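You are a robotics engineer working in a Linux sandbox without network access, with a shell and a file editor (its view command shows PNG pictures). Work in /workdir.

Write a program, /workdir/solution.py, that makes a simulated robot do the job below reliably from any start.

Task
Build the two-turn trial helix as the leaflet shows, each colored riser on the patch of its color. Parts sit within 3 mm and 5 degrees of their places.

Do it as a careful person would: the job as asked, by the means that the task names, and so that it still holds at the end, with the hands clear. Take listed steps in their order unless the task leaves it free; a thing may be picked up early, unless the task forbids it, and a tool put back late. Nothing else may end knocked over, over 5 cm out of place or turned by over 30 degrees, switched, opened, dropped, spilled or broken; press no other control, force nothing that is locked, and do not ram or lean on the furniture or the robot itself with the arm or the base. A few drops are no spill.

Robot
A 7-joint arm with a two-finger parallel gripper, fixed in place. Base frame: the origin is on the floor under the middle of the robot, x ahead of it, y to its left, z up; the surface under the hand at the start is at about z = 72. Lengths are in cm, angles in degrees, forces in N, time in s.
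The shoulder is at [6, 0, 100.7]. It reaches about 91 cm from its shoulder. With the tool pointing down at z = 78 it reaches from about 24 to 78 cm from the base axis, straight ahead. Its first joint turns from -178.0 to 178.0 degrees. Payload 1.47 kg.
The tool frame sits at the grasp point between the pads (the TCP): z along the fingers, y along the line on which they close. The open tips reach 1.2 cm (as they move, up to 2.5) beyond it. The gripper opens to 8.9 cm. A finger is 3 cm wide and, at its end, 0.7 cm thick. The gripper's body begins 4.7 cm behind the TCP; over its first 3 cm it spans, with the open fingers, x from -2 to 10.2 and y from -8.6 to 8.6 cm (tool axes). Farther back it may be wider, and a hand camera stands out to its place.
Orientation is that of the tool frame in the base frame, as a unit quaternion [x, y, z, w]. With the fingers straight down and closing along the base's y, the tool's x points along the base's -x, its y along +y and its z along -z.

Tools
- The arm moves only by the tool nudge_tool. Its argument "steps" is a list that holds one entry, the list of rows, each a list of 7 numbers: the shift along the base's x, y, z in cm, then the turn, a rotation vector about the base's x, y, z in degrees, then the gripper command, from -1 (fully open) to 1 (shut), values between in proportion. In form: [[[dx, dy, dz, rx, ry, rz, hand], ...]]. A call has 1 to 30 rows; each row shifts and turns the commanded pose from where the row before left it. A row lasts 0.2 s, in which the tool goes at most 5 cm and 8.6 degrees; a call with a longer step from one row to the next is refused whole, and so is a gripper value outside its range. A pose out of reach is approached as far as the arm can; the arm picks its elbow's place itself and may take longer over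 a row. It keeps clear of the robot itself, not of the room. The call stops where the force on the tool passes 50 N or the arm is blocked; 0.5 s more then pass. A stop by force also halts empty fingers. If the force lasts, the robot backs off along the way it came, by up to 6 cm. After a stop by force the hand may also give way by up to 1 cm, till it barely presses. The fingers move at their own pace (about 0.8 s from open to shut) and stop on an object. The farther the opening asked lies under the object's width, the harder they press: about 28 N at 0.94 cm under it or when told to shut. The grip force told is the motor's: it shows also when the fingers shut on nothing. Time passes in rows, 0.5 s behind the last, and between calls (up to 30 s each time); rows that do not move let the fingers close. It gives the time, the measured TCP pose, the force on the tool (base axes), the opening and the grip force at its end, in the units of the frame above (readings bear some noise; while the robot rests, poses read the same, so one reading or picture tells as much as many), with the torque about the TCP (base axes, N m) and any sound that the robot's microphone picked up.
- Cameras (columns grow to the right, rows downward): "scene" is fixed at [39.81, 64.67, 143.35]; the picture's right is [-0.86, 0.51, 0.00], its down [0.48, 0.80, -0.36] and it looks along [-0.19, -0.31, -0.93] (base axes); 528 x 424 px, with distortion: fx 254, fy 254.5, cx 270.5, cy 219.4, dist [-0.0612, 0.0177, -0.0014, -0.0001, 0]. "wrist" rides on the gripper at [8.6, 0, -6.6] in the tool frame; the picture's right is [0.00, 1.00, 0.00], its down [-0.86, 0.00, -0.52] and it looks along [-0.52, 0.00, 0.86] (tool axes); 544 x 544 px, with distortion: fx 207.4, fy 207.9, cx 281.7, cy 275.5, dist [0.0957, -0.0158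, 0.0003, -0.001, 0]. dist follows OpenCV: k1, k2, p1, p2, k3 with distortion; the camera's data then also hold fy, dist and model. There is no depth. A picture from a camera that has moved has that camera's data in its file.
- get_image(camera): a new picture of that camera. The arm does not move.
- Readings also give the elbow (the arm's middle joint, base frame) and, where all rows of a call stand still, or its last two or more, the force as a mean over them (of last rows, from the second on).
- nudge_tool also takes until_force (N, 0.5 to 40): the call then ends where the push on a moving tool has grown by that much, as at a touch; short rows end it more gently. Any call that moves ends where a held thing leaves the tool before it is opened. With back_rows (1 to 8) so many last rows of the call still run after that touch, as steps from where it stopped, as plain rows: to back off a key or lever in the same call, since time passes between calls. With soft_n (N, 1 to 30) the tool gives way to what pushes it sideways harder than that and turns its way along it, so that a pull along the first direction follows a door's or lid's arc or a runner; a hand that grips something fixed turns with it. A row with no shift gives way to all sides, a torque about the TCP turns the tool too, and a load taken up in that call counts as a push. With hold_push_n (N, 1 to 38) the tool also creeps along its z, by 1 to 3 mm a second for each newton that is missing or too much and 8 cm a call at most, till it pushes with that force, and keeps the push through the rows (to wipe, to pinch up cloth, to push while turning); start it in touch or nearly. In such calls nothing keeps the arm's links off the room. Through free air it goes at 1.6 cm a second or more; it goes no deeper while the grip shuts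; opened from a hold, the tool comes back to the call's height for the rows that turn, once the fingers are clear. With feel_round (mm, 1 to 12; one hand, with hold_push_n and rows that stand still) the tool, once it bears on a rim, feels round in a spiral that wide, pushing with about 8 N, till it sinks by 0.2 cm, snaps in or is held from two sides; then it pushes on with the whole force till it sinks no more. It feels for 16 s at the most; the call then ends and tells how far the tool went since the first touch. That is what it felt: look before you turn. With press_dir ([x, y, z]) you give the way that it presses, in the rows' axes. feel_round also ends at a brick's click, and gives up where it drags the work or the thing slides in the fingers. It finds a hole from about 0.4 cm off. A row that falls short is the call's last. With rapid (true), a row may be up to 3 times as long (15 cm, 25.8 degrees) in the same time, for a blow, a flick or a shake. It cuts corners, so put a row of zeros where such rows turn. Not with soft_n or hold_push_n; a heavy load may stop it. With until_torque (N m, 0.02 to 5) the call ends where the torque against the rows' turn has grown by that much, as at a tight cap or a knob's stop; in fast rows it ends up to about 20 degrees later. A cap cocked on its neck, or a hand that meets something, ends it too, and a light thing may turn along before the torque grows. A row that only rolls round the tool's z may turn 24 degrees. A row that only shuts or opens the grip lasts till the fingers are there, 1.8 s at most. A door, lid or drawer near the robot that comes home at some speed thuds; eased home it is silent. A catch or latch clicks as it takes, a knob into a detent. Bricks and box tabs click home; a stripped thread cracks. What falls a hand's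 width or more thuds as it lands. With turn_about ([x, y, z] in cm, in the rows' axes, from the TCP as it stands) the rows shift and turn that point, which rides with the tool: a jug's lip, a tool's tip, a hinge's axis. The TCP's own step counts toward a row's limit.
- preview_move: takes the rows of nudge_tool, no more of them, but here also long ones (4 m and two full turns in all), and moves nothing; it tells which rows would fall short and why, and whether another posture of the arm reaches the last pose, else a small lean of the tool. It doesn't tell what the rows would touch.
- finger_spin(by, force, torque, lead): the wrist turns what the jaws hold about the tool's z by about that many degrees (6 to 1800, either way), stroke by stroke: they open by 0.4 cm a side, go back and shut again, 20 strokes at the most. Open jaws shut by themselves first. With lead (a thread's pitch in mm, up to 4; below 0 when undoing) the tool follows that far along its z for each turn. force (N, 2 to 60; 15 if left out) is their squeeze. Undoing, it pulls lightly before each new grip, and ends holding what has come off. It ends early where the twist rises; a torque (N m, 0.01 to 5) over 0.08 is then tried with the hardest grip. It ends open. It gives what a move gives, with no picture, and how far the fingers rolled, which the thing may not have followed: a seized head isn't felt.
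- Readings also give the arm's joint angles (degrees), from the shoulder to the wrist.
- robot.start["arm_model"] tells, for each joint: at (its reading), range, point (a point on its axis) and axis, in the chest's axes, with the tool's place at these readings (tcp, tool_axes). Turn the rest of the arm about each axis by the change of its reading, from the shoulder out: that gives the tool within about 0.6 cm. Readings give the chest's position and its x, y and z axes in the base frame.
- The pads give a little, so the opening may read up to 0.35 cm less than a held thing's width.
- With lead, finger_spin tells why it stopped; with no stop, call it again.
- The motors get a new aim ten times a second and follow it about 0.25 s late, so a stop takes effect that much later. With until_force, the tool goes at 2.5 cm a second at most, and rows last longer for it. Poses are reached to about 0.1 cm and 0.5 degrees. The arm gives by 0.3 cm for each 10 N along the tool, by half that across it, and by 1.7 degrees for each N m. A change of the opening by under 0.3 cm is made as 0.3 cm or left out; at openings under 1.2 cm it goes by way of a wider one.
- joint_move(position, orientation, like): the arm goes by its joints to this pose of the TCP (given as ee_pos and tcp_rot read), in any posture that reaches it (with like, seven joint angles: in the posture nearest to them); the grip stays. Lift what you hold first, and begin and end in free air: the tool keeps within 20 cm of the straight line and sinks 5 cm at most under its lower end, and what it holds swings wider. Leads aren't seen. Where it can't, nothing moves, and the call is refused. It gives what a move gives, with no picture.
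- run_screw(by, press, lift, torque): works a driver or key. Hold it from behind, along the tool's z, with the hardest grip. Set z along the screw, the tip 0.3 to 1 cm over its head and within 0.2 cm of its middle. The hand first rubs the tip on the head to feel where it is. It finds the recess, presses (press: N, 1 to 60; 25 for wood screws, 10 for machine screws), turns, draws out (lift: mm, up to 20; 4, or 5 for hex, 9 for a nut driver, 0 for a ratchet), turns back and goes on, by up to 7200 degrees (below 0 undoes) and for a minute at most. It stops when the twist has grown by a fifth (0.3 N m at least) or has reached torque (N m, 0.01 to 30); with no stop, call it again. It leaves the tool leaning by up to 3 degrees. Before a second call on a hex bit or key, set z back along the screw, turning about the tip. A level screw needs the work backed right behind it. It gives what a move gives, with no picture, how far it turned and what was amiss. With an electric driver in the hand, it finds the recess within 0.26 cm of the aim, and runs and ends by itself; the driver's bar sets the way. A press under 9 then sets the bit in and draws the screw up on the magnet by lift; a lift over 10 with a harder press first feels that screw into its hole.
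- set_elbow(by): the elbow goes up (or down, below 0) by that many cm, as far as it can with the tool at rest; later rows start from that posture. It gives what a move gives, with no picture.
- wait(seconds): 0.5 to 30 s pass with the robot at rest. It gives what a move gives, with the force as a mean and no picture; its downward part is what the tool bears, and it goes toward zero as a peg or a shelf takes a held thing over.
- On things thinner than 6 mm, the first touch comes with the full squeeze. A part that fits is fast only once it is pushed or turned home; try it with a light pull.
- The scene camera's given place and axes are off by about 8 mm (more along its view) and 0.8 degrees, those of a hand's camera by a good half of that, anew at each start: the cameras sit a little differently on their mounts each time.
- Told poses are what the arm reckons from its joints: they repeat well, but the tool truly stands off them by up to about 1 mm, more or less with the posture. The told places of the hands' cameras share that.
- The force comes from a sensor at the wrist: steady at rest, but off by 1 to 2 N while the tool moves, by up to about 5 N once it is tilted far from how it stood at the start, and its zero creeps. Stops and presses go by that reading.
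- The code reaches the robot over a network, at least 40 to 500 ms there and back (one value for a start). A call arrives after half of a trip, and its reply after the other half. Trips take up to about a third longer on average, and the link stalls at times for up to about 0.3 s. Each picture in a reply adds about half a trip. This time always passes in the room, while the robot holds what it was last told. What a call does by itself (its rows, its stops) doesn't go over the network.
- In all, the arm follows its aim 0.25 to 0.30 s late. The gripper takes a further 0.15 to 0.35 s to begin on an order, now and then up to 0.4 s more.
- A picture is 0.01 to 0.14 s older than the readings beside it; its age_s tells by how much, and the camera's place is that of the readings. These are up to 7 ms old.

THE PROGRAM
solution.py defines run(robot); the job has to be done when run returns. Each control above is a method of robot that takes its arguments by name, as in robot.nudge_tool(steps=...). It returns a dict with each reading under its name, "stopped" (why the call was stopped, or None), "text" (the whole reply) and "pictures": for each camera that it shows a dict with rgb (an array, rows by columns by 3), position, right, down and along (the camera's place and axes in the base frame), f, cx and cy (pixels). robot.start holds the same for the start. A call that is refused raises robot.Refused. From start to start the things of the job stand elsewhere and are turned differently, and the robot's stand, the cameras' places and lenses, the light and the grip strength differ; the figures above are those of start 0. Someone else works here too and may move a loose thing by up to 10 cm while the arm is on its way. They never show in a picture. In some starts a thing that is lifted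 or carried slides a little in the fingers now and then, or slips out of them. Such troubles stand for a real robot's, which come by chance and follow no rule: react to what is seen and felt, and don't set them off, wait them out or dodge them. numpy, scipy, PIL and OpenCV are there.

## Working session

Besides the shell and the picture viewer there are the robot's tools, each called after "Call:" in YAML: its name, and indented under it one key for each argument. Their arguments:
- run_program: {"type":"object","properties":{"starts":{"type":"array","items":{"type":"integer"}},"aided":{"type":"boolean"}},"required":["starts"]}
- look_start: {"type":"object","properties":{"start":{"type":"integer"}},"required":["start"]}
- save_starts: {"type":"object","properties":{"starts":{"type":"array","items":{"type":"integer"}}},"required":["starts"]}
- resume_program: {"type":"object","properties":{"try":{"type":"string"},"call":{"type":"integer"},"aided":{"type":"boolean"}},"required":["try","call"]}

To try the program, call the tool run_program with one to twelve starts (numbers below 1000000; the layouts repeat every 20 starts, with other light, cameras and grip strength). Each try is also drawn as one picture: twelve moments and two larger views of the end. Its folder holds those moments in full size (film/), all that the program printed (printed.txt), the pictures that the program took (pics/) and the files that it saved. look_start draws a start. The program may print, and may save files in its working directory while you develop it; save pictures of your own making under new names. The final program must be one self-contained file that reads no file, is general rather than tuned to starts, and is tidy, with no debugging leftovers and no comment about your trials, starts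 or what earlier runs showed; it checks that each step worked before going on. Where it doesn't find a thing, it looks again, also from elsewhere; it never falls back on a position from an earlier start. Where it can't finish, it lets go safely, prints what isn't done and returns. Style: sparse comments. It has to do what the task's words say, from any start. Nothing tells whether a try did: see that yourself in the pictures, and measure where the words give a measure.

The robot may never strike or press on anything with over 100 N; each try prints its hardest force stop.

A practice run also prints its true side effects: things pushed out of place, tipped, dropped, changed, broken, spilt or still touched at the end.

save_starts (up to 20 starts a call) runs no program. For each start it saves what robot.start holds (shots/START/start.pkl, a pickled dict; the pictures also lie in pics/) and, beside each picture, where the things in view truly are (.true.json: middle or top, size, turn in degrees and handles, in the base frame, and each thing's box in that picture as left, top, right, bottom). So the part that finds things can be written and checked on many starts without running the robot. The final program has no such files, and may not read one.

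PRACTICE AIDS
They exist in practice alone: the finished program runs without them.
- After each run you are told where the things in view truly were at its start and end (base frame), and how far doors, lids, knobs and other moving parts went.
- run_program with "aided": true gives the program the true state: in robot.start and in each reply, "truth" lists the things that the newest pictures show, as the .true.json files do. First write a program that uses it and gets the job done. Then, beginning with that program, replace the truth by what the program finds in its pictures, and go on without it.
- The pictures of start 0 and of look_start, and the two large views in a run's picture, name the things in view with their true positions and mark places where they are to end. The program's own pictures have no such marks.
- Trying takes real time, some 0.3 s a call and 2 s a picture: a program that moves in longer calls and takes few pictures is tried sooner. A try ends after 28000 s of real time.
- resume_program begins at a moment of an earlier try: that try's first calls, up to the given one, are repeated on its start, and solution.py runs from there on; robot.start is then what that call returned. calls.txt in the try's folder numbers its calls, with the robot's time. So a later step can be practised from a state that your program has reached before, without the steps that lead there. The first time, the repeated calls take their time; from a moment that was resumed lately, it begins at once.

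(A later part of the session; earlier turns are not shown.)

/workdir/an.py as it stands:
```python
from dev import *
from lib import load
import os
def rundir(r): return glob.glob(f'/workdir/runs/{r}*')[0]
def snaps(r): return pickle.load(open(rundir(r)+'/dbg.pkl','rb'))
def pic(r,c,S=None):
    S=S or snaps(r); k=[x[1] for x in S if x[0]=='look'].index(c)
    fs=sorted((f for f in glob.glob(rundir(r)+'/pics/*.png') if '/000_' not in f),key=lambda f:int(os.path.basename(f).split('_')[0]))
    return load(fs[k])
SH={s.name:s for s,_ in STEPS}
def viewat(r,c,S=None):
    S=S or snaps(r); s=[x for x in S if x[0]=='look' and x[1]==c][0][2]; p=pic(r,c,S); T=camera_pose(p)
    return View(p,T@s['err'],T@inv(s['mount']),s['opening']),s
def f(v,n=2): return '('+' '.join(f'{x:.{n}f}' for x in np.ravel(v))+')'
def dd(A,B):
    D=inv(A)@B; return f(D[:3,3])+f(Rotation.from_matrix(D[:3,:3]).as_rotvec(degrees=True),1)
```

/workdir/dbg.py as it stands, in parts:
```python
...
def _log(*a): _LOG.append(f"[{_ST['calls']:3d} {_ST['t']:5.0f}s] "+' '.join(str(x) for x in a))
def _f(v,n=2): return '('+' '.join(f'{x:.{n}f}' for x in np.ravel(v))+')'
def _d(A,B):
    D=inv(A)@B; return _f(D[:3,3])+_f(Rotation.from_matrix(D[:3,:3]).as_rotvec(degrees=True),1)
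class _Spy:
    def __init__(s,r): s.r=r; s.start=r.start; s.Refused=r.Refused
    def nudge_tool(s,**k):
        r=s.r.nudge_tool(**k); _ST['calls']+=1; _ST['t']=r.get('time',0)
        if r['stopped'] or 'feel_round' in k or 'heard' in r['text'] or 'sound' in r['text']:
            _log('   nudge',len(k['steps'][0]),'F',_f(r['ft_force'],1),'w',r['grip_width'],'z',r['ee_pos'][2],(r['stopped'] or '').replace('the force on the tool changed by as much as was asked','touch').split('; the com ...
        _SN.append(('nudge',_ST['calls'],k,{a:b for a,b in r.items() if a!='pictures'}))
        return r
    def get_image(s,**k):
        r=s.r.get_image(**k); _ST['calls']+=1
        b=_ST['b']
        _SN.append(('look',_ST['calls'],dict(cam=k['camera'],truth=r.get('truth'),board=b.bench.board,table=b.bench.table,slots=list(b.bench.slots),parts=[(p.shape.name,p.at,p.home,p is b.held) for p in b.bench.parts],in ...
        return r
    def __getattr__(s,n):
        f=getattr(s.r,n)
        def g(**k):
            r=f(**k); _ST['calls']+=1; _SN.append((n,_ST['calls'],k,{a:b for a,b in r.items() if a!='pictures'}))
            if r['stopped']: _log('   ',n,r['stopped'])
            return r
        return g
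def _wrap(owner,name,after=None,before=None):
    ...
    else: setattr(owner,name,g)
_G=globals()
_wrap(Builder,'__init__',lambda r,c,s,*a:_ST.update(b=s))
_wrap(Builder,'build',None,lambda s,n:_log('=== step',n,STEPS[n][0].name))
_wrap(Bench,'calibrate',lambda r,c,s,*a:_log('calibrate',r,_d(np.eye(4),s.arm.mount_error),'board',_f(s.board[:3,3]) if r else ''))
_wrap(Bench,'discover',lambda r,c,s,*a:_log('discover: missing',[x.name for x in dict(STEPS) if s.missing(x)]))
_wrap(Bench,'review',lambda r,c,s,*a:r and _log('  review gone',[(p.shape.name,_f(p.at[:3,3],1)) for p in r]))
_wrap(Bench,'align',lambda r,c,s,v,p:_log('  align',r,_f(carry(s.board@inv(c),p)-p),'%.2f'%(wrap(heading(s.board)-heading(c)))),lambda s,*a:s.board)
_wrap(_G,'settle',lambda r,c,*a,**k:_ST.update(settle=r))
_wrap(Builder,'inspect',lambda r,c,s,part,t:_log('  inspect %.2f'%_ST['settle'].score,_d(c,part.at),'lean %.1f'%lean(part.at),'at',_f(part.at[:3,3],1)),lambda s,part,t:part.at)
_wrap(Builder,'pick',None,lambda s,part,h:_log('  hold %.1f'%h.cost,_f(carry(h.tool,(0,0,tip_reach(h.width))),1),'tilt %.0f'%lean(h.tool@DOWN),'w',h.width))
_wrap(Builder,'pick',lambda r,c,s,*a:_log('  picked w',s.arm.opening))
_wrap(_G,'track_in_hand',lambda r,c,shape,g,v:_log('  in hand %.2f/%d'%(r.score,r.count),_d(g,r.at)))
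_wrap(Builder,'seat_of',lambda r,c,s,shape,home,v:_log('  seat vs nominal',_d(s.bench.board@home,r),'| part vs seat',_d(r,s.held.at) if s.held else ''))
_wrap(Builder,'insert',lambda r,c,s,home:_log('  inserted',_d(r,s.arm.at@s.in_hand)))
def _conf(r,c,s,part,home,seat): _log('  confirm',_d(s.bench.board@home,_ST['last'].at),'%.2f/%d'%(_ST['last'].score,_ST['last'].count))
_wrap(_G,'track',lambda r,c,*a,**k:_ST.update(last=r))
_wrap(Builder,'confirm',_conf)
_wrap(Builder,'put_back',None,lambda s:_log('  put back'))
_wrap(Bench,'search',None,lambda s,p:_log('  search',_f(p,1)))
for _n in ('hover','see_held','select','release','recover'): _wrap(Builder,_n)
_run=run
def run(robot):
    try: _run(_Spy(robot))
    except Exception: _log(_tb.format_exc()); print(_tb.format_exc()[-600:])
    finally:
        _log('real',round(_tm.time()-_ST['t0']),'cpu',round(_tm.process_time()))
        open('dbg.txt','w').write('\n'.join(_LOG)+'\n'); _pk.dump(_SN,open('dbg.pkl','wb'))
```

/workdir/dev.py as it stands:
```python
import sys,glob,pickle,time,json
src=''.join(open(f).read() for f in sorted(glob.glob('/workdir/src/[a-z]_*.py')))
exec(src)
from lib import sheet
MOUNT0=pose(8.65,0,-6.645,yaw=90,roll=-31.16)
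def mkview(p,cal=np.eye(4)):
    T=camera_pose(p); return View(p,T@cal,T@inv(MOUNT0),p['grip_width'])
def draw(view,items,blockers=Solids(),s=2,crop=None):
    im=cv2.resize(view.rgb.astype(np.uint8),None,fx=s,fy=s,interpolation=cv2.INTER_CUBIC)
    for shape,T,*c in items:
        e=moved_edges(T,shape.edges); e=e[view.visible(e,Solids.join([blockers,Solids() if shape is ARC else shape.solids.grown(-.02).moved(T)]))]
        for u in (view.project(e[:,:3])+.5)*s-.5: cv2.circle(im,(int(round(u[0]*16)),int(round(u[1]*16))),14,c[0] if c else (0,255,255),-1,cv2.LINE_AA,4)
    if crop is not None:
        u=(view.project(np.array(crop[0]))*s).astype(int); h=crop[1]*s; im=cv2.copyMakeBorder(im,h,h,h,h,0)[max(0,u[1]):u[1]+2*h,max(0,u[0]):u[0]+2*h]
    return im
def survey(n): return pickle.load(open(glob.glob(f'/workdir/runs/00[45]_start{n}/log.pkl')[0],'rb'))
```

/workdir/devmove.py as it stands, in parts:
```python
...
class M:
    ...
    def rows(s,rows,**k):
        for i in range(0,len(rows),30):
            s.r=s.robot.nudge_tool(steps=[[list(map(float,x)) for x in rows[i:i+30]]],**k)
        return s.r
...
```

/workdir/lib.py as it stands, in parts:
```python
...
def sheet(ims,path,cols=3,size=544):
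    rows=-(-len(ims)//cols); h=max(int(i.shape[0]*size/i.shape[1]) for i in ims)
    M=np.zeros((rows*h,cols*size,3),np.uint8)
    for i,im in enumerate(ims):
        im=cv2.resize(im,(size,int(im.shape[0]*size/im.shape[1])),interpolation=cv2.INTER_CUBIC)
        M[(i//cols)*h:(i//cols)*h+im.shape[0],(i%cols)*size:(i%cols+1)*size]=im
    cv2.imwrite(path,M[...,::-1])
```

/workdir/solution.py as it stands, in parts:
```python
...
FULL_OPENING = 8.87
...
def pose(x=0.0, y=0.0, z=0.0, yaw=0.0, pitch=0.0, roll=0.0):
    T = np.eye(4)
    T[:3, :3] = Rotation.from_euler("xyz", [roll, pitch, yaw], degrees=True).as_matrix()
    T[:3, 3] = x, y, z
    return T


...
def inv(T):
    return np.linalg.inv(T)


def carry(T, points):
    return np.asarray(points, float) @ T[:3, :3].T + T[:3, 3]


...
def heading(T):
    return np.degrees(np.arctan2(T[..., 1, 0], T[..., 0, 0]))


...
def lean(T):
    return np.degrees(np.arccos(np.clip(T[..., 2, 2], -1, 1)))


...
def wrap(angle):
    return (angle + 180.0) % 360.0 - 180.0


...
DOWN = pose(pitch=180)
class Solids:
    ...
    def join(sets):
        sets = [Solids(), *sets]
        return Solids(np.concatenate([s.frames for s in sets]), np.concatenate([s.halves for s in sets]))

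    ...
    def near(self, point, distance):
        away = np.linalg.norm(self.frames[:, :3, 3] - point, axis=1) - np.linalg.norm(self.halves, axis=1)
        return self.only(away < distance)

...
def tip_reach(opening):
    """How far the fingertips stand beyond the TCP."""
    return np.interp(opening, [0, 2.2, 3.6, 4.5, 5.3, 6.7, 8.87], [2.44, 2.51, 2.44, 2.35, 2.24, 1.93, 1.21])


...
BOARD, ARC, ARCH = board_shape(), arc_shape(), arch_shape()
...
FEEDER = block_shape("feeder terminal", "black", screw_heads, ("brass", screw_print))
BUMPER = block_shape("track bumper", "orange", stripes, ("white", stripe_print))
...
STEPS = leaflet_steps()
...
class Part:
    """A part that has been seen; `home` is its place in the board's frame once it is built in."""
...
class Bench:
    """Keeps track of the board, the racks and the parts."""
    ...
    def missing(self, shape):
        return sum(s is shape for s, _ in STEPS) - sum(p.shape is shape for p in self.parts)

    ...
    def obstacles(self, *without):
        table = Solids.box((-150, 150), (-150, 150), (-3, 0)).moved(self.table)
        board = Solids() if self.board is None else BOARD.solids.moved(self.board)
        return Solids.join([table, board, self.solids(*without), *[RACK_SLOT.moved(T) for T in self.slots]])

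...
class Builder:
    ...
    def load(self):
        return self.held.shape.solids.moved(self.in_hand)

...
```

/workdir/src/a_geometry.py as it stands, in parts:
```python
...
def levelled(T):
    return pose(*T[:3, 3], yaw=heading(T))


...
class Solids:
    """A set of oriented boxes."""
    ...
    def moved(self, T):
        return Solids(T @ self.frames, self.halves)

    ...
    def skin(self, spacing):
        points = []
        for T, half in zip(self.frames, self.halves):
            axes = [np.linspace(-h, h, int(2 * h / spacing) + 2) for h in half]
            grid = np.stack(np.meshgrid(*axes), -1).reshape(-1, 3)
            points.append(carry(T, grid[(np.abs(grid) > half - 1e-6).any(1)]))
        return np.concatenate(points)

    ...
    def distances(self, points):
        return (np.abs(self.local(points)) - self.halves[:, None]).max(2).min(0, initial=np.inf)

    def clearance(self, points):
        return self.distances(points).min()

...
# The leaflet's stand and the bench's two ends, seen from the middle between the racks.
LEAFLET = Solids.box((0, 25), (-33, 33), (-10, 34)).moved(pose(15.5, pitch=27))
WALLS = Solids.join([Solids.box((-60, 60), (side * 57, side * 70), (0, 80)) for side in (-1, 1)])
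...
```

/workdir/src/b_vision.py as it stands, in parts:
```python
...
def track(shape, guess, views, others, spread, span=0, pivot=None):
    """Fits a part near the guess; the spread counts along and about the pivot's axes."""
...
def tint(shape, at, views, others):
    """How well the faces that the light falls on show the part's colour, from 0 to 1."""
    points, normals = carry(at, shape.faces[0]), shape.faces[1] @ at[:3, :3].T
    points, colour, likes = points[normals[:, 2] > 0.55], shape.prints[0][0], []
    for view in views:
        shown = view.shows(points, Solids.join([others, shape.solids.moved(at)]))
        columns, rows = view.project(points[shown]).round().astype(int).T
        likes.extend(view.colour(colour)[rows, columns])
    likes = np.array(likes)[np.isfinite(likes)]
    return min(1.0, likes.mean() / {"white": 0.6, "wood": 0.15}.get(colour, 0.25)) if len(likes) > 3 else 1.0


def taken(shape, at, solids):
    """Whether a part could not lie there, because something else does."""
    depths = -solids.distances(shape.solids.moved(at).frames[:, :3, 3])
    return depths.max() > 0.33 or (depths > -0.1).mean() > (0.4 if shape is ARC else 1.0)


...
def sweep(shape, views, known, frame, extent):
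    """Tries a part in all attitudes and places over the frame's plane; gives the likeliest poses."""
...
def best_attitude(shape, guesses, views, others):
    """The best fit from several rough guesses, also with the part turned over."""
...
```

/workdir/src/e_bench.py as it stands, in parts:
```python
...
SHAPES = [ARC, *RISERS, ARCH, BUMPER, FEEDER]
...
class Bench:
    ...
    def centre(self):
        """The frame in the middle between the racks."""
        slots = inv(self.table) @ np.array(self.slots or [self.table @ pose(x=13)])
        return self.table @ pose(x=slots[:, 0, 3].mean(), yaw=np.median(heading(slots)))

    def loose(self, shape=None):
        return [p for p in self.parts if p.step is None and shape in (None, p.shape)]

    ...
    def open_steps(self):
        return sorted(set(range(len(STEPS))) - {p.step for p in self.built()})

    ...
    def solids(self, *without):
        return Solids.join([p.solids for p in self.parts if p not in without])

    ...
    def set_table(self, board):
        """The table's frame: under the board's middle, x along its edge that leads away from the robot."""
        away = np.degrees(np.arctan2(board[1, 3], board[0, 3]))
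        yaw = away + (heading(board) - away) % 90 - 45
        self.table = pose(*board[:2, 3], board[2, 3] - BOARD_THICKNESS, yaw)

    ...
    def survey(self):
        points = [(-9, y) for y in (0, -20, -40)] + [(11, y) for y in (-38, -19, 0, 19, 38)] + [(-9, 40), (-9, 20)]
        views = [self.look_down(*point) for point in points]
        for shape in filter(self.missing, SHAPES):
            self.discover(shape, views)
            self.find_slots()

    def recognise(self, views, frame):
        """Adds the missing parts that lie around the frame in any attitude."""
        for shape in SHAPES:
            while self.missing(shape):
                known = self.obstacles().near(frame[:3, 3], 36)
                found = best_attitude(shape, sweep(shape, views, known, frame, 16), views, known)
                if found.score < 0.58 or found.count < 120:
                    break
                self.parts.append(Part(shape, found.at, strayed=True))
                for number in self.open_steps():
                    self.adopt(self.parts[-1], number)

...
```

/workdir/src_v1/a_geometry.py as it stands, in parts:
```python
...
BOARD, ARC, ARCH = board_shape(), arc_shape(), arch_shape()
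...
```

View /workdir/v/a.png

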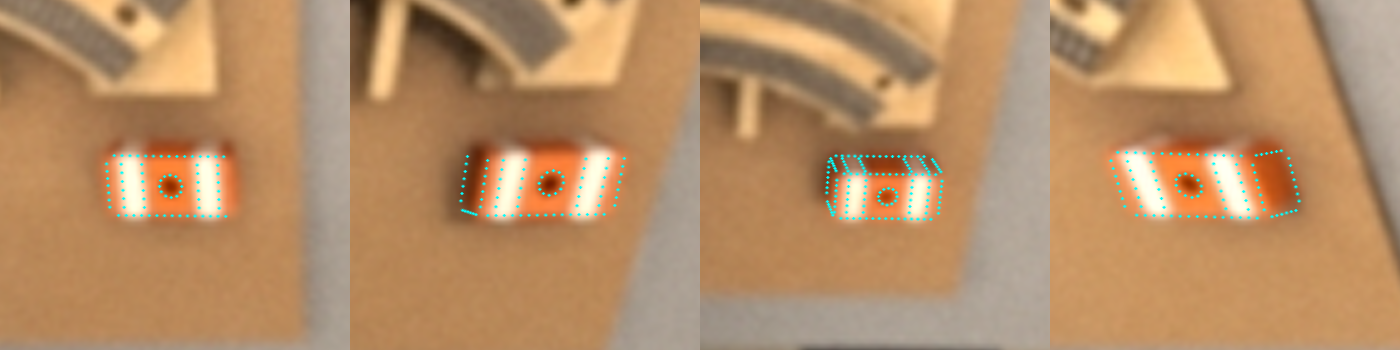

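```bash
cd /workdir && sed -i 's/{"white": 0.6, "wood": 0.15}/{"white": 0.6, "wood": 0.15, "orange": 0.12}/' src/b_vision.py && rm v/det7.pkl && python3 - <<'E'
s=open('dbg.py').read()
a=s.index("_G=globals()"); b=s.index("_run=run")
s=s[:a]+'''_G=globals()
def _tb_(s,T): return _f(carry(inv(s.table),T[:3,3] if T.ndim==2 else T),1)
_wrap(Builder,'__init__',lambda r,c,s,*a:_ST.update(b=s))
_wrap(Builder,'advance',None,lambda s,n:_log('=== step',n,STEPS[n][0].name))
_wrap(Bench,'calibrate',lambda r,c,s,*a:_log('calibrate',r,_d(np.eye(4),s.arm.mount_error),'board',_f(s.board[:3,3]) if r else ''))
_wrap(Bench,'survey',lambda r,c,s,*a:_log('survey: missing',[x.name for x in SHAPES if s.missing(x)],'slots',len(s.slots)))
_wrap(Bench,'review',lambda r,c,s,*a:r and _log('  review gone',[(p.shape.name,p.step,_tb_(s,p.at)) for p in r]))
_wrap(Bench,'fit_board',lambda r,c,*a,**k:_ST.update(fb=r))
_wrap(Bench,'align',lambda r,c,s,v,p:_log('  align',r,'%.2f'%_ST['fb'].score,_f(carry(s.board@inv(c),p)-p),'%.2f'%(wrap(heading(s.board)-heading(c)))),lambda s,*a:s.board)
_wrap(_G,'settle',lambda r,c,*a,**k:_ST.update(settle=r))
_wrap(_G,'best_attitude',lambda r,c,shape,*a:_log('  RECOGNISE',shape.name,'%.2f/%d'%(r.score,r.count),_tb_(_ST['b'].bench,r.at@shape.centre),'up',_f(r.at[2,:3])))
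_wrap(Builder,'inspect',lambda r,c,s,part,t:_log('  inspect %.2f'%_ST['settle'].score,_d(c,part.at),'lean %.1f'%lean(part.at),'at',_tb_(s.bench,part.at)),lambda s,part,t:part.at)
_wrap(Builder,'pick',None,lambda s,part,m:_log('  hold',part.shape.name[:6],'%.1f'%m.cost,_f(carry(m.tool,(0,0,tip_reach(m.width))),1),'leans %.0f %.0f'%(lean(part.at@m.tool@DOWN),lean(m.target@m.tool@DOWN)),'w %.1f'%m.width,'' if m.rest is None else 'PARK '+_tb_(s.bench,m.rest)+' lean %.0f -> %.0f'%(lean(m.target),lean(m.rest))))
_wrap(Builder,'pick',lambda r,c,s,*a:_log('  picked w',s.arm.opening))
_wrap(_G,'track_in_hand',lambda r,c,shape,g,v:_log('  in hand %.2f/%d'%(r.score,r.count),_d(g,r.at)))
_wrap(Builder,'seat_of',lambda r,c,s,shape,home,v:_log('  seat vs nominal',_d(s.bench.board@home,r),'| part vs seat',_d(r,s.held.at) if s.held else ''))
_wrap(Builder,'insert',lambda r,c,s,*a:_log('  inserted',_d(r,s.arm.at@s.in_hand)))
def _conf(r,c,s,part,n,seat): _log('  confirm',_d(s.bench.board@part.home,_ST['last'].at),'%.2f/%d'%(_ST['last'].score,_ST['last'].count))
_wrap(_G,'track',lambda r,c,*a,**k:_ST.update(last=r))
_wrap(Builder,'confirm',_conf)
_wrap(Builder,'set_down',None,lambda s,t:_log('  set down'))
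_wrap(Bench,'search',None,lambda s,p:_log('  search',_tb_(s,p)))
_wrap(Bench,'relocate',None,lambda s:_log('  relocate'))
for _n in ('hover','see_held','choices','release','recover'): _wrap(Builder,_n)
'''+s[b:]
s=s.replace("parts=[(p.shape.name,p.at,p.home,p is b.held)","parts=[(p.shape.name,p.at,p.step,p is b.held)")
s=s.replace("r=s.r.nudge_tool(**k); _ST['calls']+=1;","r=_nudge(s.r,k); _ST['calls']+=1;")
s=s.replace("class _Spy:","def _nudge(r,k): return r.nudge_tool(**k)\nclass _Spy:")
s=s.replace("        _log('real',","        b=_ST.get('b'); _log('open',b and b.bench.open_steps(),'real',")
open('dbg.py','w').write(s)
E
cat > torture.py <<'E'

_DROPS={}
def _nudge(r,k):
    b=_ST['b']; rows=k['steps'][0]
    if b.held and b.arm.gripped and len(k)==1:
        n=min(b.bench.open_steps()); rng=np.random.default_rng(int(abs(b.bench.table[0,3])*1000)*100+n+SEED)
        name=b.held.shape.name; p={'ro':PA,'ar':.7,'fe':.8,'tr':.8}.get(name[:2],.45); go=rng.random()<p; after=rng.uniform(2,22)
        if go and _DROPS.get(n,0)>=0:
            for i,row in enumerate(rows):
                _DROPS[n]=_DROPS.get(n,0)+np.linalg.norm(row[:3])
                if _DROPS[n]>after:
                    _DROPS[n]=-1; h=row[6]; o=max(-1,1-2*(b.width+1.5)/FULL_OPENING)
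                    tail=[x[:6]+[o] for x in rows[i:i+3]]
                    r.nudge_tool(steps=[(rows[:i]+tail+[[0]*6+[o]]*2)[:30]]); _ST['calls']+=2
                    _log('DROP',n,name)
                    r.nudge_tool(steps=[[[0,0,2.5,0,0,0,o]]*(1 if after>5 else 2)])
                    return r.nudge_tool(steps=[[[0]*6+[h]]*2])
    return r.nudge_tool(**k)
SEED=0; PA=.35
E
cat > mk.sh <<'E'
#!/bin/sh
cd /workdir
if [ "$1" = final ]; then cat src/[a-z]_*.py > solution.py; else cat src/[a-z]_*.py dbg.py $1 > solution.py; fi
python3 -c "import ast;exec(open('solution.py').read())" && wc -l solution.py
E
cat lg.sh
cat > t_sweep.py <<'E'
from an import *
D=pickle.load(open('drops.pkl','rb'))
for k in map(int,sys.argv[1:]):
    d=D[k]; S=snaps(d['run']); VS=[viewat(d['run'],c,S) for c in d['calls']]; V=[v for v,_ in VS]; s=VS[0][1]
    b=Bench(None); b.board,b.table,b.slots=s['board'],s['table'],s['slots']
    b.parts=[Part(SH[n],at) for n,at,home,h in s['parts'] if not (abs(at[2,3]-73.5)<1e-6)]
    shape=SH[d['name']]; x,y,_=carry(inv(b.table),d['at'][:3,3]); out=[]
    for sh in (shape,shape,*[x for x in (FEEDER,BUMPER,ARCH) if x is not shape][k%2:][:1]):
        known=b.obstacles().near(d['at'][:3,3],36); t0=time.time()
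        o=best_attitude(sh,sweep(sh,V,known,b.table@pose(x,y,0),16),V,known)
        out.append(sh.name[:4]+' %.2f/%d '%(o.score,o.count)+f(o.at[2,:3],1)+'%.0fs'%(time.time()-t0))
        if o.score>.58: b.parts.append(Part(sh,o.at))
    print(k,' | '.join(out),flush=True)
E
export OMP_NUM_THREADS=1 OPENBLAS_NUM_THREADS=1
timeout 570 python3 t_sweep.py 0 2 7 8 4 > p0.txt 2>&1 & timeout 570 python3 t_sweep.py 1 3 10 12 18 5 > p1.txt 2>&1; wait; cat p0.txt p1.txt
```

```text
#!/bin/sh
# condensed log
grep -v "align True\|seat vs\|in hand 0.[789]\|picked w" /workdir/runs/$1/dbg.txt | sed 's/roadbed //; s/stopped in row/row/; s/ *nudge//; s/  */ /g' | cut -c1-${2:-170}
0 red  0.85/414 (-0.0 0.0 1.0)31s | red  0.46/318 (-0.0 0.4 0.9)33s | feed 0.71/223 (-0.1 1.0 -0.1)23s
2 gree 0.83/479 (0.0 -0.0 1.0)35s | gree 0.00/198 (-1.0 0.0 -0.0)35s | feed 0.54/292 (-0.0 -1.0 -0.2)25s
7 feed 0.80/432 (0.0 0.0 1.0)24s | feed 0.36/272 (-0.5 0.7 0.6)27s | arch 0.32/426 (0.3 -0.1 1.0)34s
8 arch 0.81/520 (-0.0 0.0 1.0)39s | arch 0.29/325 (-0.9 0.4 0.2)35s | feed 0.37/240 (0.2 0.8 -0.6)24s
4 road 0.80/1092 (-0.2 -0.0 1.0)84s | road 0.33/801 (0.1 -0.2 1.0)82s | feed 0.78/100 (-0.2 0.4 -0.9)24s
1 yell 0.85/457 (-0.0 0.0 1.0)33s | yell 0.39/270 (0.3 0.3 0.9)34s | trac 0.21/42 (0.9 0.1 0.5)22s
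3 blue 0.87/474 (0.0 1.0 0.0)33s | blue 0.00/217 (-1.0 -0.0 0.0)34s | trac 0.01/88 (-0.9 -0.0 -0.5)25s
10 arch 0.75/580 (0.4 -0.0 0.9)35s | arch 0.00/151 (0.1 0.0 1.0)39s | feed 0.37/207 (0.2 0.8 -0.6)24s
12 arch 0.80/615 (0.1 1.0 0.0)35s | arch 0.38/348 (-0.1 0.0 1.0)35s | feed 0.40/355 (0.6 0.8 -0.3)23s
18 trac 0.84/591 (0.0 -0.0 1.0)24s | trac 0.71/214 (-1.0 -0.0 0.1)22s | feed 0.41/301 (-0.4 -0.8 -0.5)24s
```

```bash
cd /workdir && cat > t_a.py <<'E'
from an import *
D=pickle.load(open('drops.pkl','rb')); ims=[]
for k,sh,first in ((0,FEEDER,0),(18,BUMPER,1),(2,FEEDER,0),(4,FEEDER,0)):
    d=D[k]; S=snaps(d['run']); VS=[viewat(d['run'],c,S) for c in d['calls']]; V=[v for v,_ in VS]; s=VS[0][1]
    b=Bench(None); b.board,b.table,b.slots=s['board'],s['table'],s['slots']
    b.parts=[Part(SH[n],at) for n,at,home,h in s['parts'] if not (abs(at[2,3]-73.5)<1e-6)]
    b.parts.append(Part(SH[d['name']],pickle.load(open(f'v/sw/{k:02d}.pkl','rb'))))
    x,y,_=carry(inv(b.table),d['at'][:3,3])
    known=b.obstacles().near(d['at'][:3,3],36)
    o=best_attitude(sh,sweep(sh,V,known,b.table@pose(x,y,0),16),V,known)
    print(k,o.score,o.count,f(carry(inv(b.table),o.at[:3,3])),known.clearance(carry(o.at,sh.skin)),[round(track(sh,o.at,[v],known,[.001]*6).score,2) for v in V])
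    ims+=[draw(v,[(sh,o.at,(255,0,255))],s=3,crop=(o.at[:3,3],40)) for v in V]
sheet(ims,'v/a.png',6,240)
E
python3 t_a.py
```

```text
0 0.7067845785147546 223 (-5.45 23.94 1.49) -0.8879189021026406 [np.float64(0.69), np.float64(0.65), np.float64(0.72), np.float64(0.74), np.float64(0.73), np.float64(0.59)]
18 0.7519882956905559 186 (-10.48 17.87 0.26) -1.4877787487343 [np.float64(0.86), np.float64(0.88), np.float64(0.75), np.float64(0.97), np.float64(0.68), np.float64(0.64)]
2 0.5425560610939155 292 (-1.29 -24.61 2.46) -0.9875658920893955 [np.float64(0.59), np.float64(0.33), np.float64(0.62), np.float64(0.72), np.float64(0.72), np.float64(0.4)]
4 0.7821113741910221 100 (1.73 -26.00 2.64) -0.6305631376169345 [np.float64(0.89), np.float64(0.72), np.float64(0.86), np.float64(0.85), np.float64(0.77), np.float64(0.8)]
```

View /workdir/v/a.png

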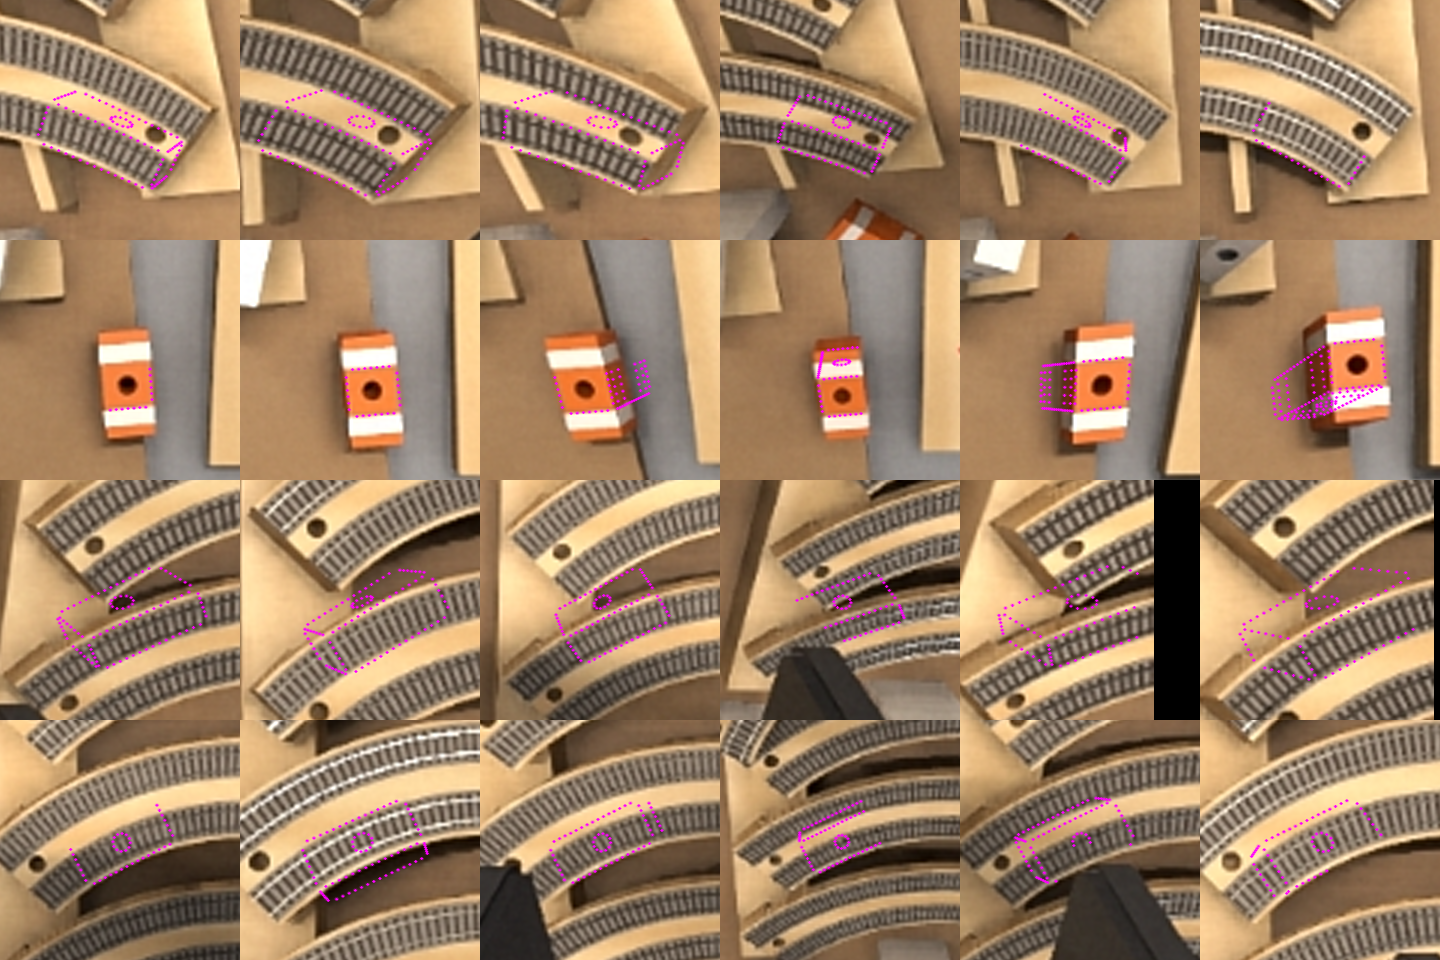

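```bash
cd /workdir && python3 - <<'E'
p='src/b_vision.py'; s=open(p).read()
s=s.replace('''    depths = -solids.distances(shape.solids.moved(at).frames[:, :3, 3])
    return depths.max() > 0.33 or (depths > -0.1).mean() > (0.4 if shape is ARC else 1.0)
''','''    solids = solids.near(at[:3, 3], shape.size + 6)
    core = Solids(shape.solids.frames, np.maximum(shape.solids.halves - 0.4, 0.01)).skin(0.7)
    return solids.clearance(carry(at, shape.skin)) < -0.55 or (solids.distances(carry(at, core)) < 0).mean() > 0.2
''')
open(p,'w').write(s)
E
sed -i 's/found.count < 120/found.count < 150/' src/e_bench.py
rm v/det*.pkl; export OMP_NUM_THREADS=1 OPENBLAS_NUM_THREADS=1
cat > t_a.py <<'E'
from an import *
cals=pickle.load(open('cals.pkl','rb'))
for n in map(int,sys.argv[1:]):
    b=Bench(None); cal,B=cals[n]; b.board=levelled(B); b.set_table(b.board)
    it=iter([mkview(p,cal) for p in survey(n)]); b.look_down=lambda *a:next(it); b.survey()
    pickle.dump(([(p.shape.name,p.at) for p in b.parts],b.slots),open(f'v/det{n}.pkl','wb'))
    th=json.load(open(f'shots/{n}/pics/000_scene.true.json'))['things']
    bad=[t['name'] for t in th if t['name'] in SH and min([np.linalg.norm(carry(p.at@p.shape.centre,(0,0,0))[:2]-t['centre'][:2]) for p in b.loose(SH[t['name']])]+[99])>1.5]
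    print(n,[s.name for s in SHAPES if b.missing(s)],bad,'%.2f'%min(b.obstacles(p).clearance(carry(p.at,p.shape.skin)) for p in b.parts),end='; ',flush=True)
E
python3 t_a.py 0 1 2 3 4 5 6 7 8 9 > p0.txt 2>&1 & python3 t_a.py 10 11 12 13 14 15 16 17 18 19 > p1.txt 2>&1; wait; cat p0.txt p1.txt; ./mk.sh torture.py
```

```text
0 [] [] -0.12; 1 [] [] -0.12; 2 [] [] -0.19; 3 [] [] -0.11; 4 [] [] -0.13; 5 [] [] -0.14; 6 [] [] -0.14; 7 [] [] -0.26; 8 [] [] -0.17; 9 [] [] -0.11; 10 [] [] -0.14; 11 [] [] -0.12; 12 [] [] -0.19; 13 [] [] -2.63; 14 [] [] -0.18; 15 [] [] -0.11; 16 [] [] -0.19; 17 [] [] -0.26; 18 [] [] -0.19; 19 [] [] -0.10; 1855 solution.py
```

```bash
cd /workdir && cat > t_a.py <<'E'
from an import *
cals=pickle.load(open('cals.pkl','rb')); n=13
b=Bench(None); cal,B=cals[n]; b.board=levelled(B); b.set_table(b.board)
P,b.slots=pickle.load(open(f'v/det{n}.pkl','rb')); b.parts=[Part(SH[a],T) for a,T in P]
print(dd(b.table,b.centre))
for p in b.loose(ARC): print(dd(b.table,p.at),'%.2f'%b.obstacles(p).clearance(carry(p.at,p.shape.skin)))
V=[mkview(p,cal) for p in survey(n)]
sheet([draw(v,[(p.shape,p.at) for p in b.loose(ARC)],s=2) for v in V[6:8]],'v/a.png',2,700)
E
python3 t_a.py
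```

```text
(5.11 0.00 0.00)(0.0 0.0 9.6)
(10.73 -31.95 1.18)(-0.2 -0.3 9.7) -0.06
(16.72 -30.92 1.10)(-0.0 0.1 9.6) -0.14
(4.68 -32.93 1.20)(-0.1 0.2 9.8) -0.03
(7.76 32.64 1.25)(0.0 -0.3 3.1) -0.00
(1.65 32.34 1.20)(-0.1 0.5 3.2) -0.02
(-4.43 32.00 1.26)(-0.0 -1.0 3.1) -0.04
(-1.33 -33.96 1.20)(-0.1 -0.4 9.6) -0.06
(15.36 39.35 0.69)(2.2 0.8 172.5) -2.63
```

View /workdir/v/a.png

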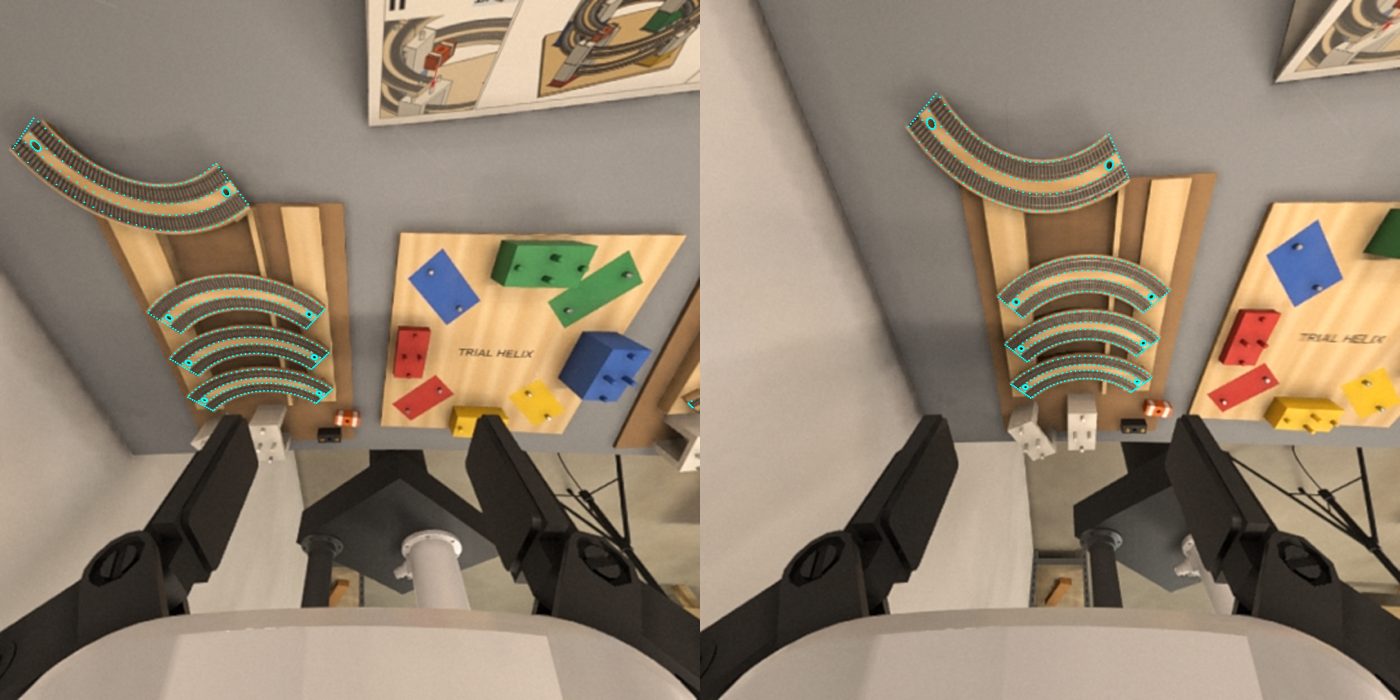

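```bash
cd /workdir && sed -i 's/(-33, 33), (-10, 34))/(-33, 33), (4, 34))/' src/a_geometry.py && sed -i 's/yaw=np.median(heading(slots))/yaw=heading(slots).mean()/' src/e_bench.py && ./mk.sh torture.py
```

```text
1855 solution.py
```

Call:
run_program:
  starts: [0,3,9,14]

```text
start 0: the program ran to its end; ended at 1609 s after 847 calls; force stops 0; side effects: none; picture: runs/014_start0/film.png
truly, at the start (base frame, cm): helix baseboard middle [42.8, 31.0, 72.8], turned -45.0 degrees; red riser middle [34.7, 39.1, 74.3], turned 45.0 degrees; yellow riser middle [34.7, 22.9, 74.8], turned -45.0 degrees; green riser middle [51.4, 39.4, 75.4], turned -45.0 degrees; blue riser middle [50.9, 22.8, 75.9], turned 45.0 degrees; arch riser middle [6.0, 48.1, 75.5], turned 50.0 degrees; arch riser middle [12.5, 42.6, 75.5], turned 50.0 degrees; arch riser middle [48.7, 5.0, 75.5], turned 39.0 degrees; arch riser middle [55.9, 0.7, 75.5], turned 45.0 degrees; arch riser middle [60.8, -9.6, 75.2], turned -166.0 degrees; roadbed arc middle [17.9, 48.9, 74.2], turned -40.0 degrees; roadbed arc middle [61.7, 6.6, 74.2], turned -45.0 degrees; roadbed arc middle [21.8, 53.5, 74.2], turned -40.0 degrees; roadbed arc middle [66.0, 10.9, 74.2], turned -45.0 degrees; roadbed arc middle [25.8, 58.2, 74.2], turned -40.0 degrees; roadbed arc middle [70.3, 15.2, 74.2], turned -45.0 degrees
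truly, at the end (base frame, cm): helix baseboard middle [42.8, 31.0, 72.8], turned -45.0 degrees; yellow riser middle [42.8, 18.9, 74.8], turned 90.0 degrees; green riser middle [54.9, 30.9, 75.4], turned -1.0 degrees; blue riser middle [42.9, 43.0, 75.9], turned 90.0 degrees; arch riser middle [42.9, 43.0, 80.5], turned -90.0 degrees; arch riser middle [30.9, 31.1, 77.2], turned 0.0 degrees; arch riser middle [42.8, 19.0, 78.3], turned 90.0 degrees; arch riser middle [54.9, 31.0, 79.4], turned 0.0 degrees; arch riser middle [30.9, 31.1, 81.6], turned -180.0 degrees; roadbed arc middle [35.5, 38.5, 83.0], turned 45.0 degrees; roadbed arc middle [35.5, 38.5, 78.6], turned 45.0 degrees; roadbed arc middle [50.4, 38.4, 81.9], turned -45.0 degrees; roadbed arc middle [50.3, 38.4, 77.5], turned -45.0 degrees; roadbed arc middle [50.3, 23.5, 76.4], turned -135.0 degrees; roadbed arc middle [50.3, 23.6, 80.8], turned -135.0 degrees; roadbed arc middle [35.4, 23.6, 75.3], turned 135.0 degrees
Trying again: the part has slipped out of the fingers.
Trying again: the arch riser is no longer in its place.
Trying again: the part has slipped out of the fingers.
Trying again: the part has slipped out of the fingers.
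Trying again: the part has slipped out of the fingers.
Trying again: the part has slipped out of the fingers.
Trying again: the part has slipped out of the fingers.
The helix is built.

start 3: the program ran to its end; ended at 9828 s after 4683 calls; force stops 0; side effects: helix riser6 on the floor; helix riser8 on the floor; picture: runs/014_start3/film.png
truly, at the start (base frame, cm): helix baseboard middle [43.1, 37.5, 72.8], turned -45.0 degrees; red riser middle [35.0, 45.6, 74.3], turned 45.0 degrees; yellow riser middle [35.0, 29.4, 74.8], turned -45.0 degrees; green riser middle [51.6, 46.0, 75.4], turned -45.0 degrees; blue riser middle [51.3, 29.4, 75.9], turned 45.0 degrees; arch riser middle [2.2, 56.9, 75.2], turned -53.0 degrees; arch riser middle [14.5, 46.1, 75.5], turned -165.0 degrees; arch riser middle [50.6, 12.1, 75.5], turned 47.0 degrees; arch riser middle [55.3, 2.4, 75.2], turned -125.0 degrees; arch riser middle [63.0, 0.5, 75.5], turned 47.0 degrees; roadbed arc middle [19.5, 56.6, 74.2], turned -48.0 degrees; roadbed arc middle [62.5, 12.4, 74.2], turned -43.0 degrees; roadbed arc middle [24.0, 60.7, 74.2], turned -48.0 degrees; roadbed arc middle [66.6, 16.8, 74.2], turned -43.0 degrees; roadbed arc middle [28.5, 64.8, 74.2], turned -48.0 degrees; roadbed arc middle [70.8, 21.3, 74.2], turned -43.0 degrees
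truly, at the end (base frame, cm): helix baseboard middle [43.2, 37.3, 72.8], turned -45.0 degrees; red riser middle [31.2, 37.3, 74.3], turned 0.0 degrees; yellow riser middle [43.3, 25.3, 74.8], turned -89.0 degrees; green riser middle [55.2, 37.4, 75.4], turned -180.0 degrees; blue riser middle [43.1, 49.4, 75.9], turned 90.0 degrees; arch riser middle [55.2, 37.4, 79.4], turned -180.0 degrees; arch riser middle [43.3, 25.2, 78.3], turned -89.0 degrees; arch riser middle [31.2, 37.3, 77.2], turned -180.0 degrees; arch riser middle [3.9, -35.6, 2.0], turned 165.0 degrees; roadbed arc middle [19.5, 56.6, 74.2], turned -48.0 degrees; roadbed arc middle [35.9, 29.8, 75.3], turned 135.0 degrees; roadbed arc middle [24.0, 60.7, 74.2], turned -48.0 degrees; roadbed arc middle [66.7, 17.0, 74.2], turned -44.0 degrees; roadbed arc middle [50.7, 30.0, 76.4], turned -135.0 degrees; roadbed arc middle [70.8, 21.3, 74.2], turned -43.0 degrees; roadbed arc middle [35.7, 44.8, 78.6], turned 46.0 degrees
Trying again: the part has slipped out of the fingers.
Trying again: the part has slipped out of the fingers.
Trying again: the part has slipped out of the fingers.
Trying again: the part has slipped out of the fingers.
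Trying again: the part has slipped out of the fingers.
Trying again: the fingers missed the feeder terminal.
Trying again: the feeder terminal is no longer in its place.
Trying again: the part has slipped out of the fingers.
Trying again: the part has slipped out of the fingers.
Trying again: the arm did not get to its aim.
Trying again: the part has slipped out of the fingers.
Trying again: the part has slipped out of the fingers.
Trying again: no loose arch riser is known.
Trying again: no loose arch riser is known.
Trying again: no loose arch riser is known.
Trying again: no loose arch riser is known.
Trying again: no loose arch riser is known.
Trying again: no loose arch riser is known.
Trying again: no loose arch riser is known.
Trying again: no loose arch riser is known.
Trying again: no loose arch riser is known.
Trying again: no loose arch riser is known.
Trying again: no loose arch riser is known.
Trying again: no loose arch riser is known.
Trying again: no loose arch riser is known.
Trying again: no loose arch riser is known.
Not built in: arch riser (part 13), roadbed arc (part 14), roadbed arc (part 15), roadbed arc (part 16), arch riser (part 17), roadbed arc (part 18), track bumper (part 19).

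start 9: the program ran to its end; ended at 14122 s after 7125 calls; force stops 0; side effects: helix riser5 on the floor; picture: runs/014_start9/film.png
truly, at the start (base frame, cm): helix baseboard middle [48.0, 33.5, 72.8], turned 47.0 degrees; red riser middle [40.1, 25.1, 74.3], turned 137.0 degrees; yellow riser middle [56.3, 25.6, 74.8], turned 47.0 degrees; green riser middle [39.3, 41.7, 75.4], turned 47.0 degrees; blue riser middle [55.9, 41.8, 75.9], turned 137.0 degrees; arch riser middle [10.7, 56.7, 75.2], turned -13.0 degrees; arch riser middle [19.9, 46.4, 75.2], turned -117.0 degrees; arch riser middle [58.1, 12.3, 75.5], turned 42.0 degrees; arch riser middle [62.4, 6.9, 75.5], turned -120.0 degrees; arch riser middle [69.6, -0.2, 75.5], turned 42.0 degrees; roadbed arc middle [28.6, 55.9, 74.2], turned -46.0 degrees; roadbed arc middle [70.0, 11.6, 74.2], turned -48.0 degrees; roadbed arc middle [33.0, 60.1, 74.2], turned -46.0 degrees; roadbed arc middle [74.5, 15.8, 74.2], turned -48.0 degrees; roadbed arc middle [37.4, 64.3, 74.2], turned -46.0 degrees; roadbed arc middle [79.0, 19.9, 74.2], turned -48.0 degrees
truly, at the end (base frame, cm): helix baseboard middle [48.0, 33.5, 72.8], turned 46.0 degrees; red riser middle [48.3, 21.4, 74.3], turned -88.0 degrees; yellow riser middle [60.0, 33.8, 74.8], turned 2.0 degrees; green riser middle [47.7, 45.5, 75.4], turned 91.0 degrees; blue riser middle [36.0, 33.2, 75.9], turned -179.0 degrees; arch riser middle [36.1, 33.2, 80.5], turned -179.0 degrees; arch riser middle [-36.1, 20.2, 2.0], turned 49.0 degrees; arch riser middle [48.3, 21.4, 77.2], turned 92.0 degrees; arch riser middle [60.0, 33.8, 78.3], turned -178.0 degrees; arch riser middle [47.7, 45.5, 79.4], turned 91.0 degrees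; roadbed arc middle [40.8, 25.8, 78.6], turned 136.0 degrees; roadbed arc middle [55.6, 26.2, 75.3], turned -133.0 degrees; roadbed arc middle [55.2, 41.1, 76.4], turned -44.0 degrees; roadbed arc middle [55.2, 41.1, 80.8], turned -44.0 degrees; roadbed arc middle [55.6, 26.2, 79.7], turned -133.0 degrees; roadbed arc middle [40.5, 40.7, 81.9], turned 47.0 degrees
Trying again: the part has slipped out of the fingers.
Trying again: no loose red riser is known.
Trying again: no loose red riser is known.
Trying again: the part has slipped out of the fingers.
Trying again: the part has slipped out of the fingers.
Trying again: no loose blue riser is known.
Trying again: no loose blue riser is known.
Trying again: no loose blue riser is known.
Trying again: no loose blue riser is known.
Trying again: no loose blue riser is known.
Trying again: no loose blue riser is known.
Trying again: no loose blue riser is known.
Trying again: no loose blue riser is known.
Trying again: no loose blue riser is known.
Trying again: the part has slipped out of the fingers.
Trying again: the part has slipped out of the fingers.
Trying again: the part has slipped out of the fingers.
Trying again: the part has slipped out of the fingers.
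Trying again: no loose arch riser is known.
Trying again: no loose arch riser is known.
Trying again: no loose arch riser is known.
Trying again: no loose arch riser is known.
Trying again: no loose arch riser is known.
Trying again: no loose arch riser is known.
Trying again: no loose arch riser is known.
Trying again: no loose arch riser is known.
Trying again: no loose arch riser is known.
Trying again: no loose arch riser is known.
Trying again: no loose arch riser is known.
Trying again: no loose arch riser is known.
Trying again: no loose arch riser is known.
Trying again: no loose arch riser is known.
Not built in: arch riser (part 17), roadbed arc (part 18), track bumper (part 19).

start 14: the program ran to its end; ended at 11891 s after 5404 calls; force stops 0; side effects: helix riser4 on the floor; picture: runs/014_start14/film.png
truly, at the start (base frame, cm): helix baseboard middle [53.7, 32.3, 72.8], turned 44.0 degrees; red riser middle [45.3, 24.4, 74.3], turned 134.0 degrees; yellow riser middle [61.6, 24.0, 74.8], turned 44.0 degrees; green riser middle [45.4, 41.0, 75.4], turned 44.0 degrees; blue riser middle [62.0, 40.3, 75.9], turned 134.0 degrees; arch riser middle [7.1, 47.0, 75.5], turned 61.0 degrees; arch riser middle [17.0, 39.6, 75.5], turned 45.0 degrees; arch riser middle [53.4, 3.2, 75.5], turned 45.0 degrees; arch riser middle [56.8, -4.4, 75.2], turned 44.0 degrees; arch riser middle [64.7, -11.2, 75.5], turned -81.0 degrees; roadbed arc middle [22.8, 45.5, 74.2], turned -45.0 degrees; roadbed arc middle [65.3, 3.1, 74.2], turned -45.0 degrees; roadbed arc middle [27.1, 49.8, 74.2], turned -45.0 degrees; roadbed arc middle [69.6, 7.4, 74.2], turned -45.0 degrees; roadbed arc middle [31.4, 54.1, 74.2], turned -45.0 degrees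; roadbed arc middle [73.9, 11.7, 74.2], turned -45.0 degrees
truly, at the end (base frame, cm): helix baseboard middle [53.5, 32.2, 72.8], turned 44.0 degrees; red riser middle [53.3, 20.3, 74.3], turned -91.0 degrees; yellow riser middle [65.5, 32.0, 74.8], turned 179.0 degrees; green riser middle [53.8, 44.2, 75.4], turned 89.0 degrees; blue riser middle [41.5, 32.4, 75.9], turned 179.0 degrees; arch riser middle [53.4, 20.2, 77.2], turned 89.0 degrees; arch riser middle [65.5, 32.1, 78.3], turned -1.0 degrees; arch riser middle [41.5, 32.5, 80.5], turned -1.0 degrees; arch riser middle [53.8, 44.3, 79.4], turned -91.0 degrees; roadbed arc middle [46.2, 39.7, 77.5], turned 44.0 degrees; roadbed arc middle [61.1, 39.5, 76.4], turned -46.0 degrees; roadbed arc middle [60.9, 24.7, 79.7], turned -136.0 degrees; roadbed arc middle [61.1, 39.6, 80.8], turned -46.0 degrees; roadbed arc middle [46.0, 24.9, 78.6], turned 134.0 degrees; roadbed arc middle [46.3, 39.9, 81.9], turned 44.0 degrees; roadbed arc middle [60.8, 24.7, 75.3], turned -136.0 degrees
Trying again: the part has slipped out of the fingers.
Trying again: the part has slipped out of the fingers.
Trying again: the part has slipped out of the fingers.
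Trying again: the part has slipped out of the fingers.
Trying again: the part has slipped out of the fingers.
Trying again: the part has slipped out of the fingers.
Trying again: the part has slipped out of the fingers.
Trying again: the part has slipped out of the fingers.
Trying again: the part has slipped out of the fingers.
Trying again: the part has slipped out of the fingers.
Trying again: the part has slipped out of the fingers.
Trying again: no loose arch riser is known.
Trying again: no loose arch riser is known.
Trying again: no loose arch riser is known.
Trying again: no loose arch riser is known.
Trying again: no loose arch riser is known.
Trying again: no loose arch riser is known.
Trying again: no loose arch riser is known.
Trying again: no loose arch riser is known.
Trying again: no loose arch riser is known.
Trying again: no loose arch riser is known.
Trying again: no loose arch riser is known.
Trying again: no loose arch riser is known.
Trying again: no loose arch riser is known.
Trying again: no loose arch riser is known.
Not built in: arch riser (part 17), roadbed arc (part 18), track bumper (part 19).
```

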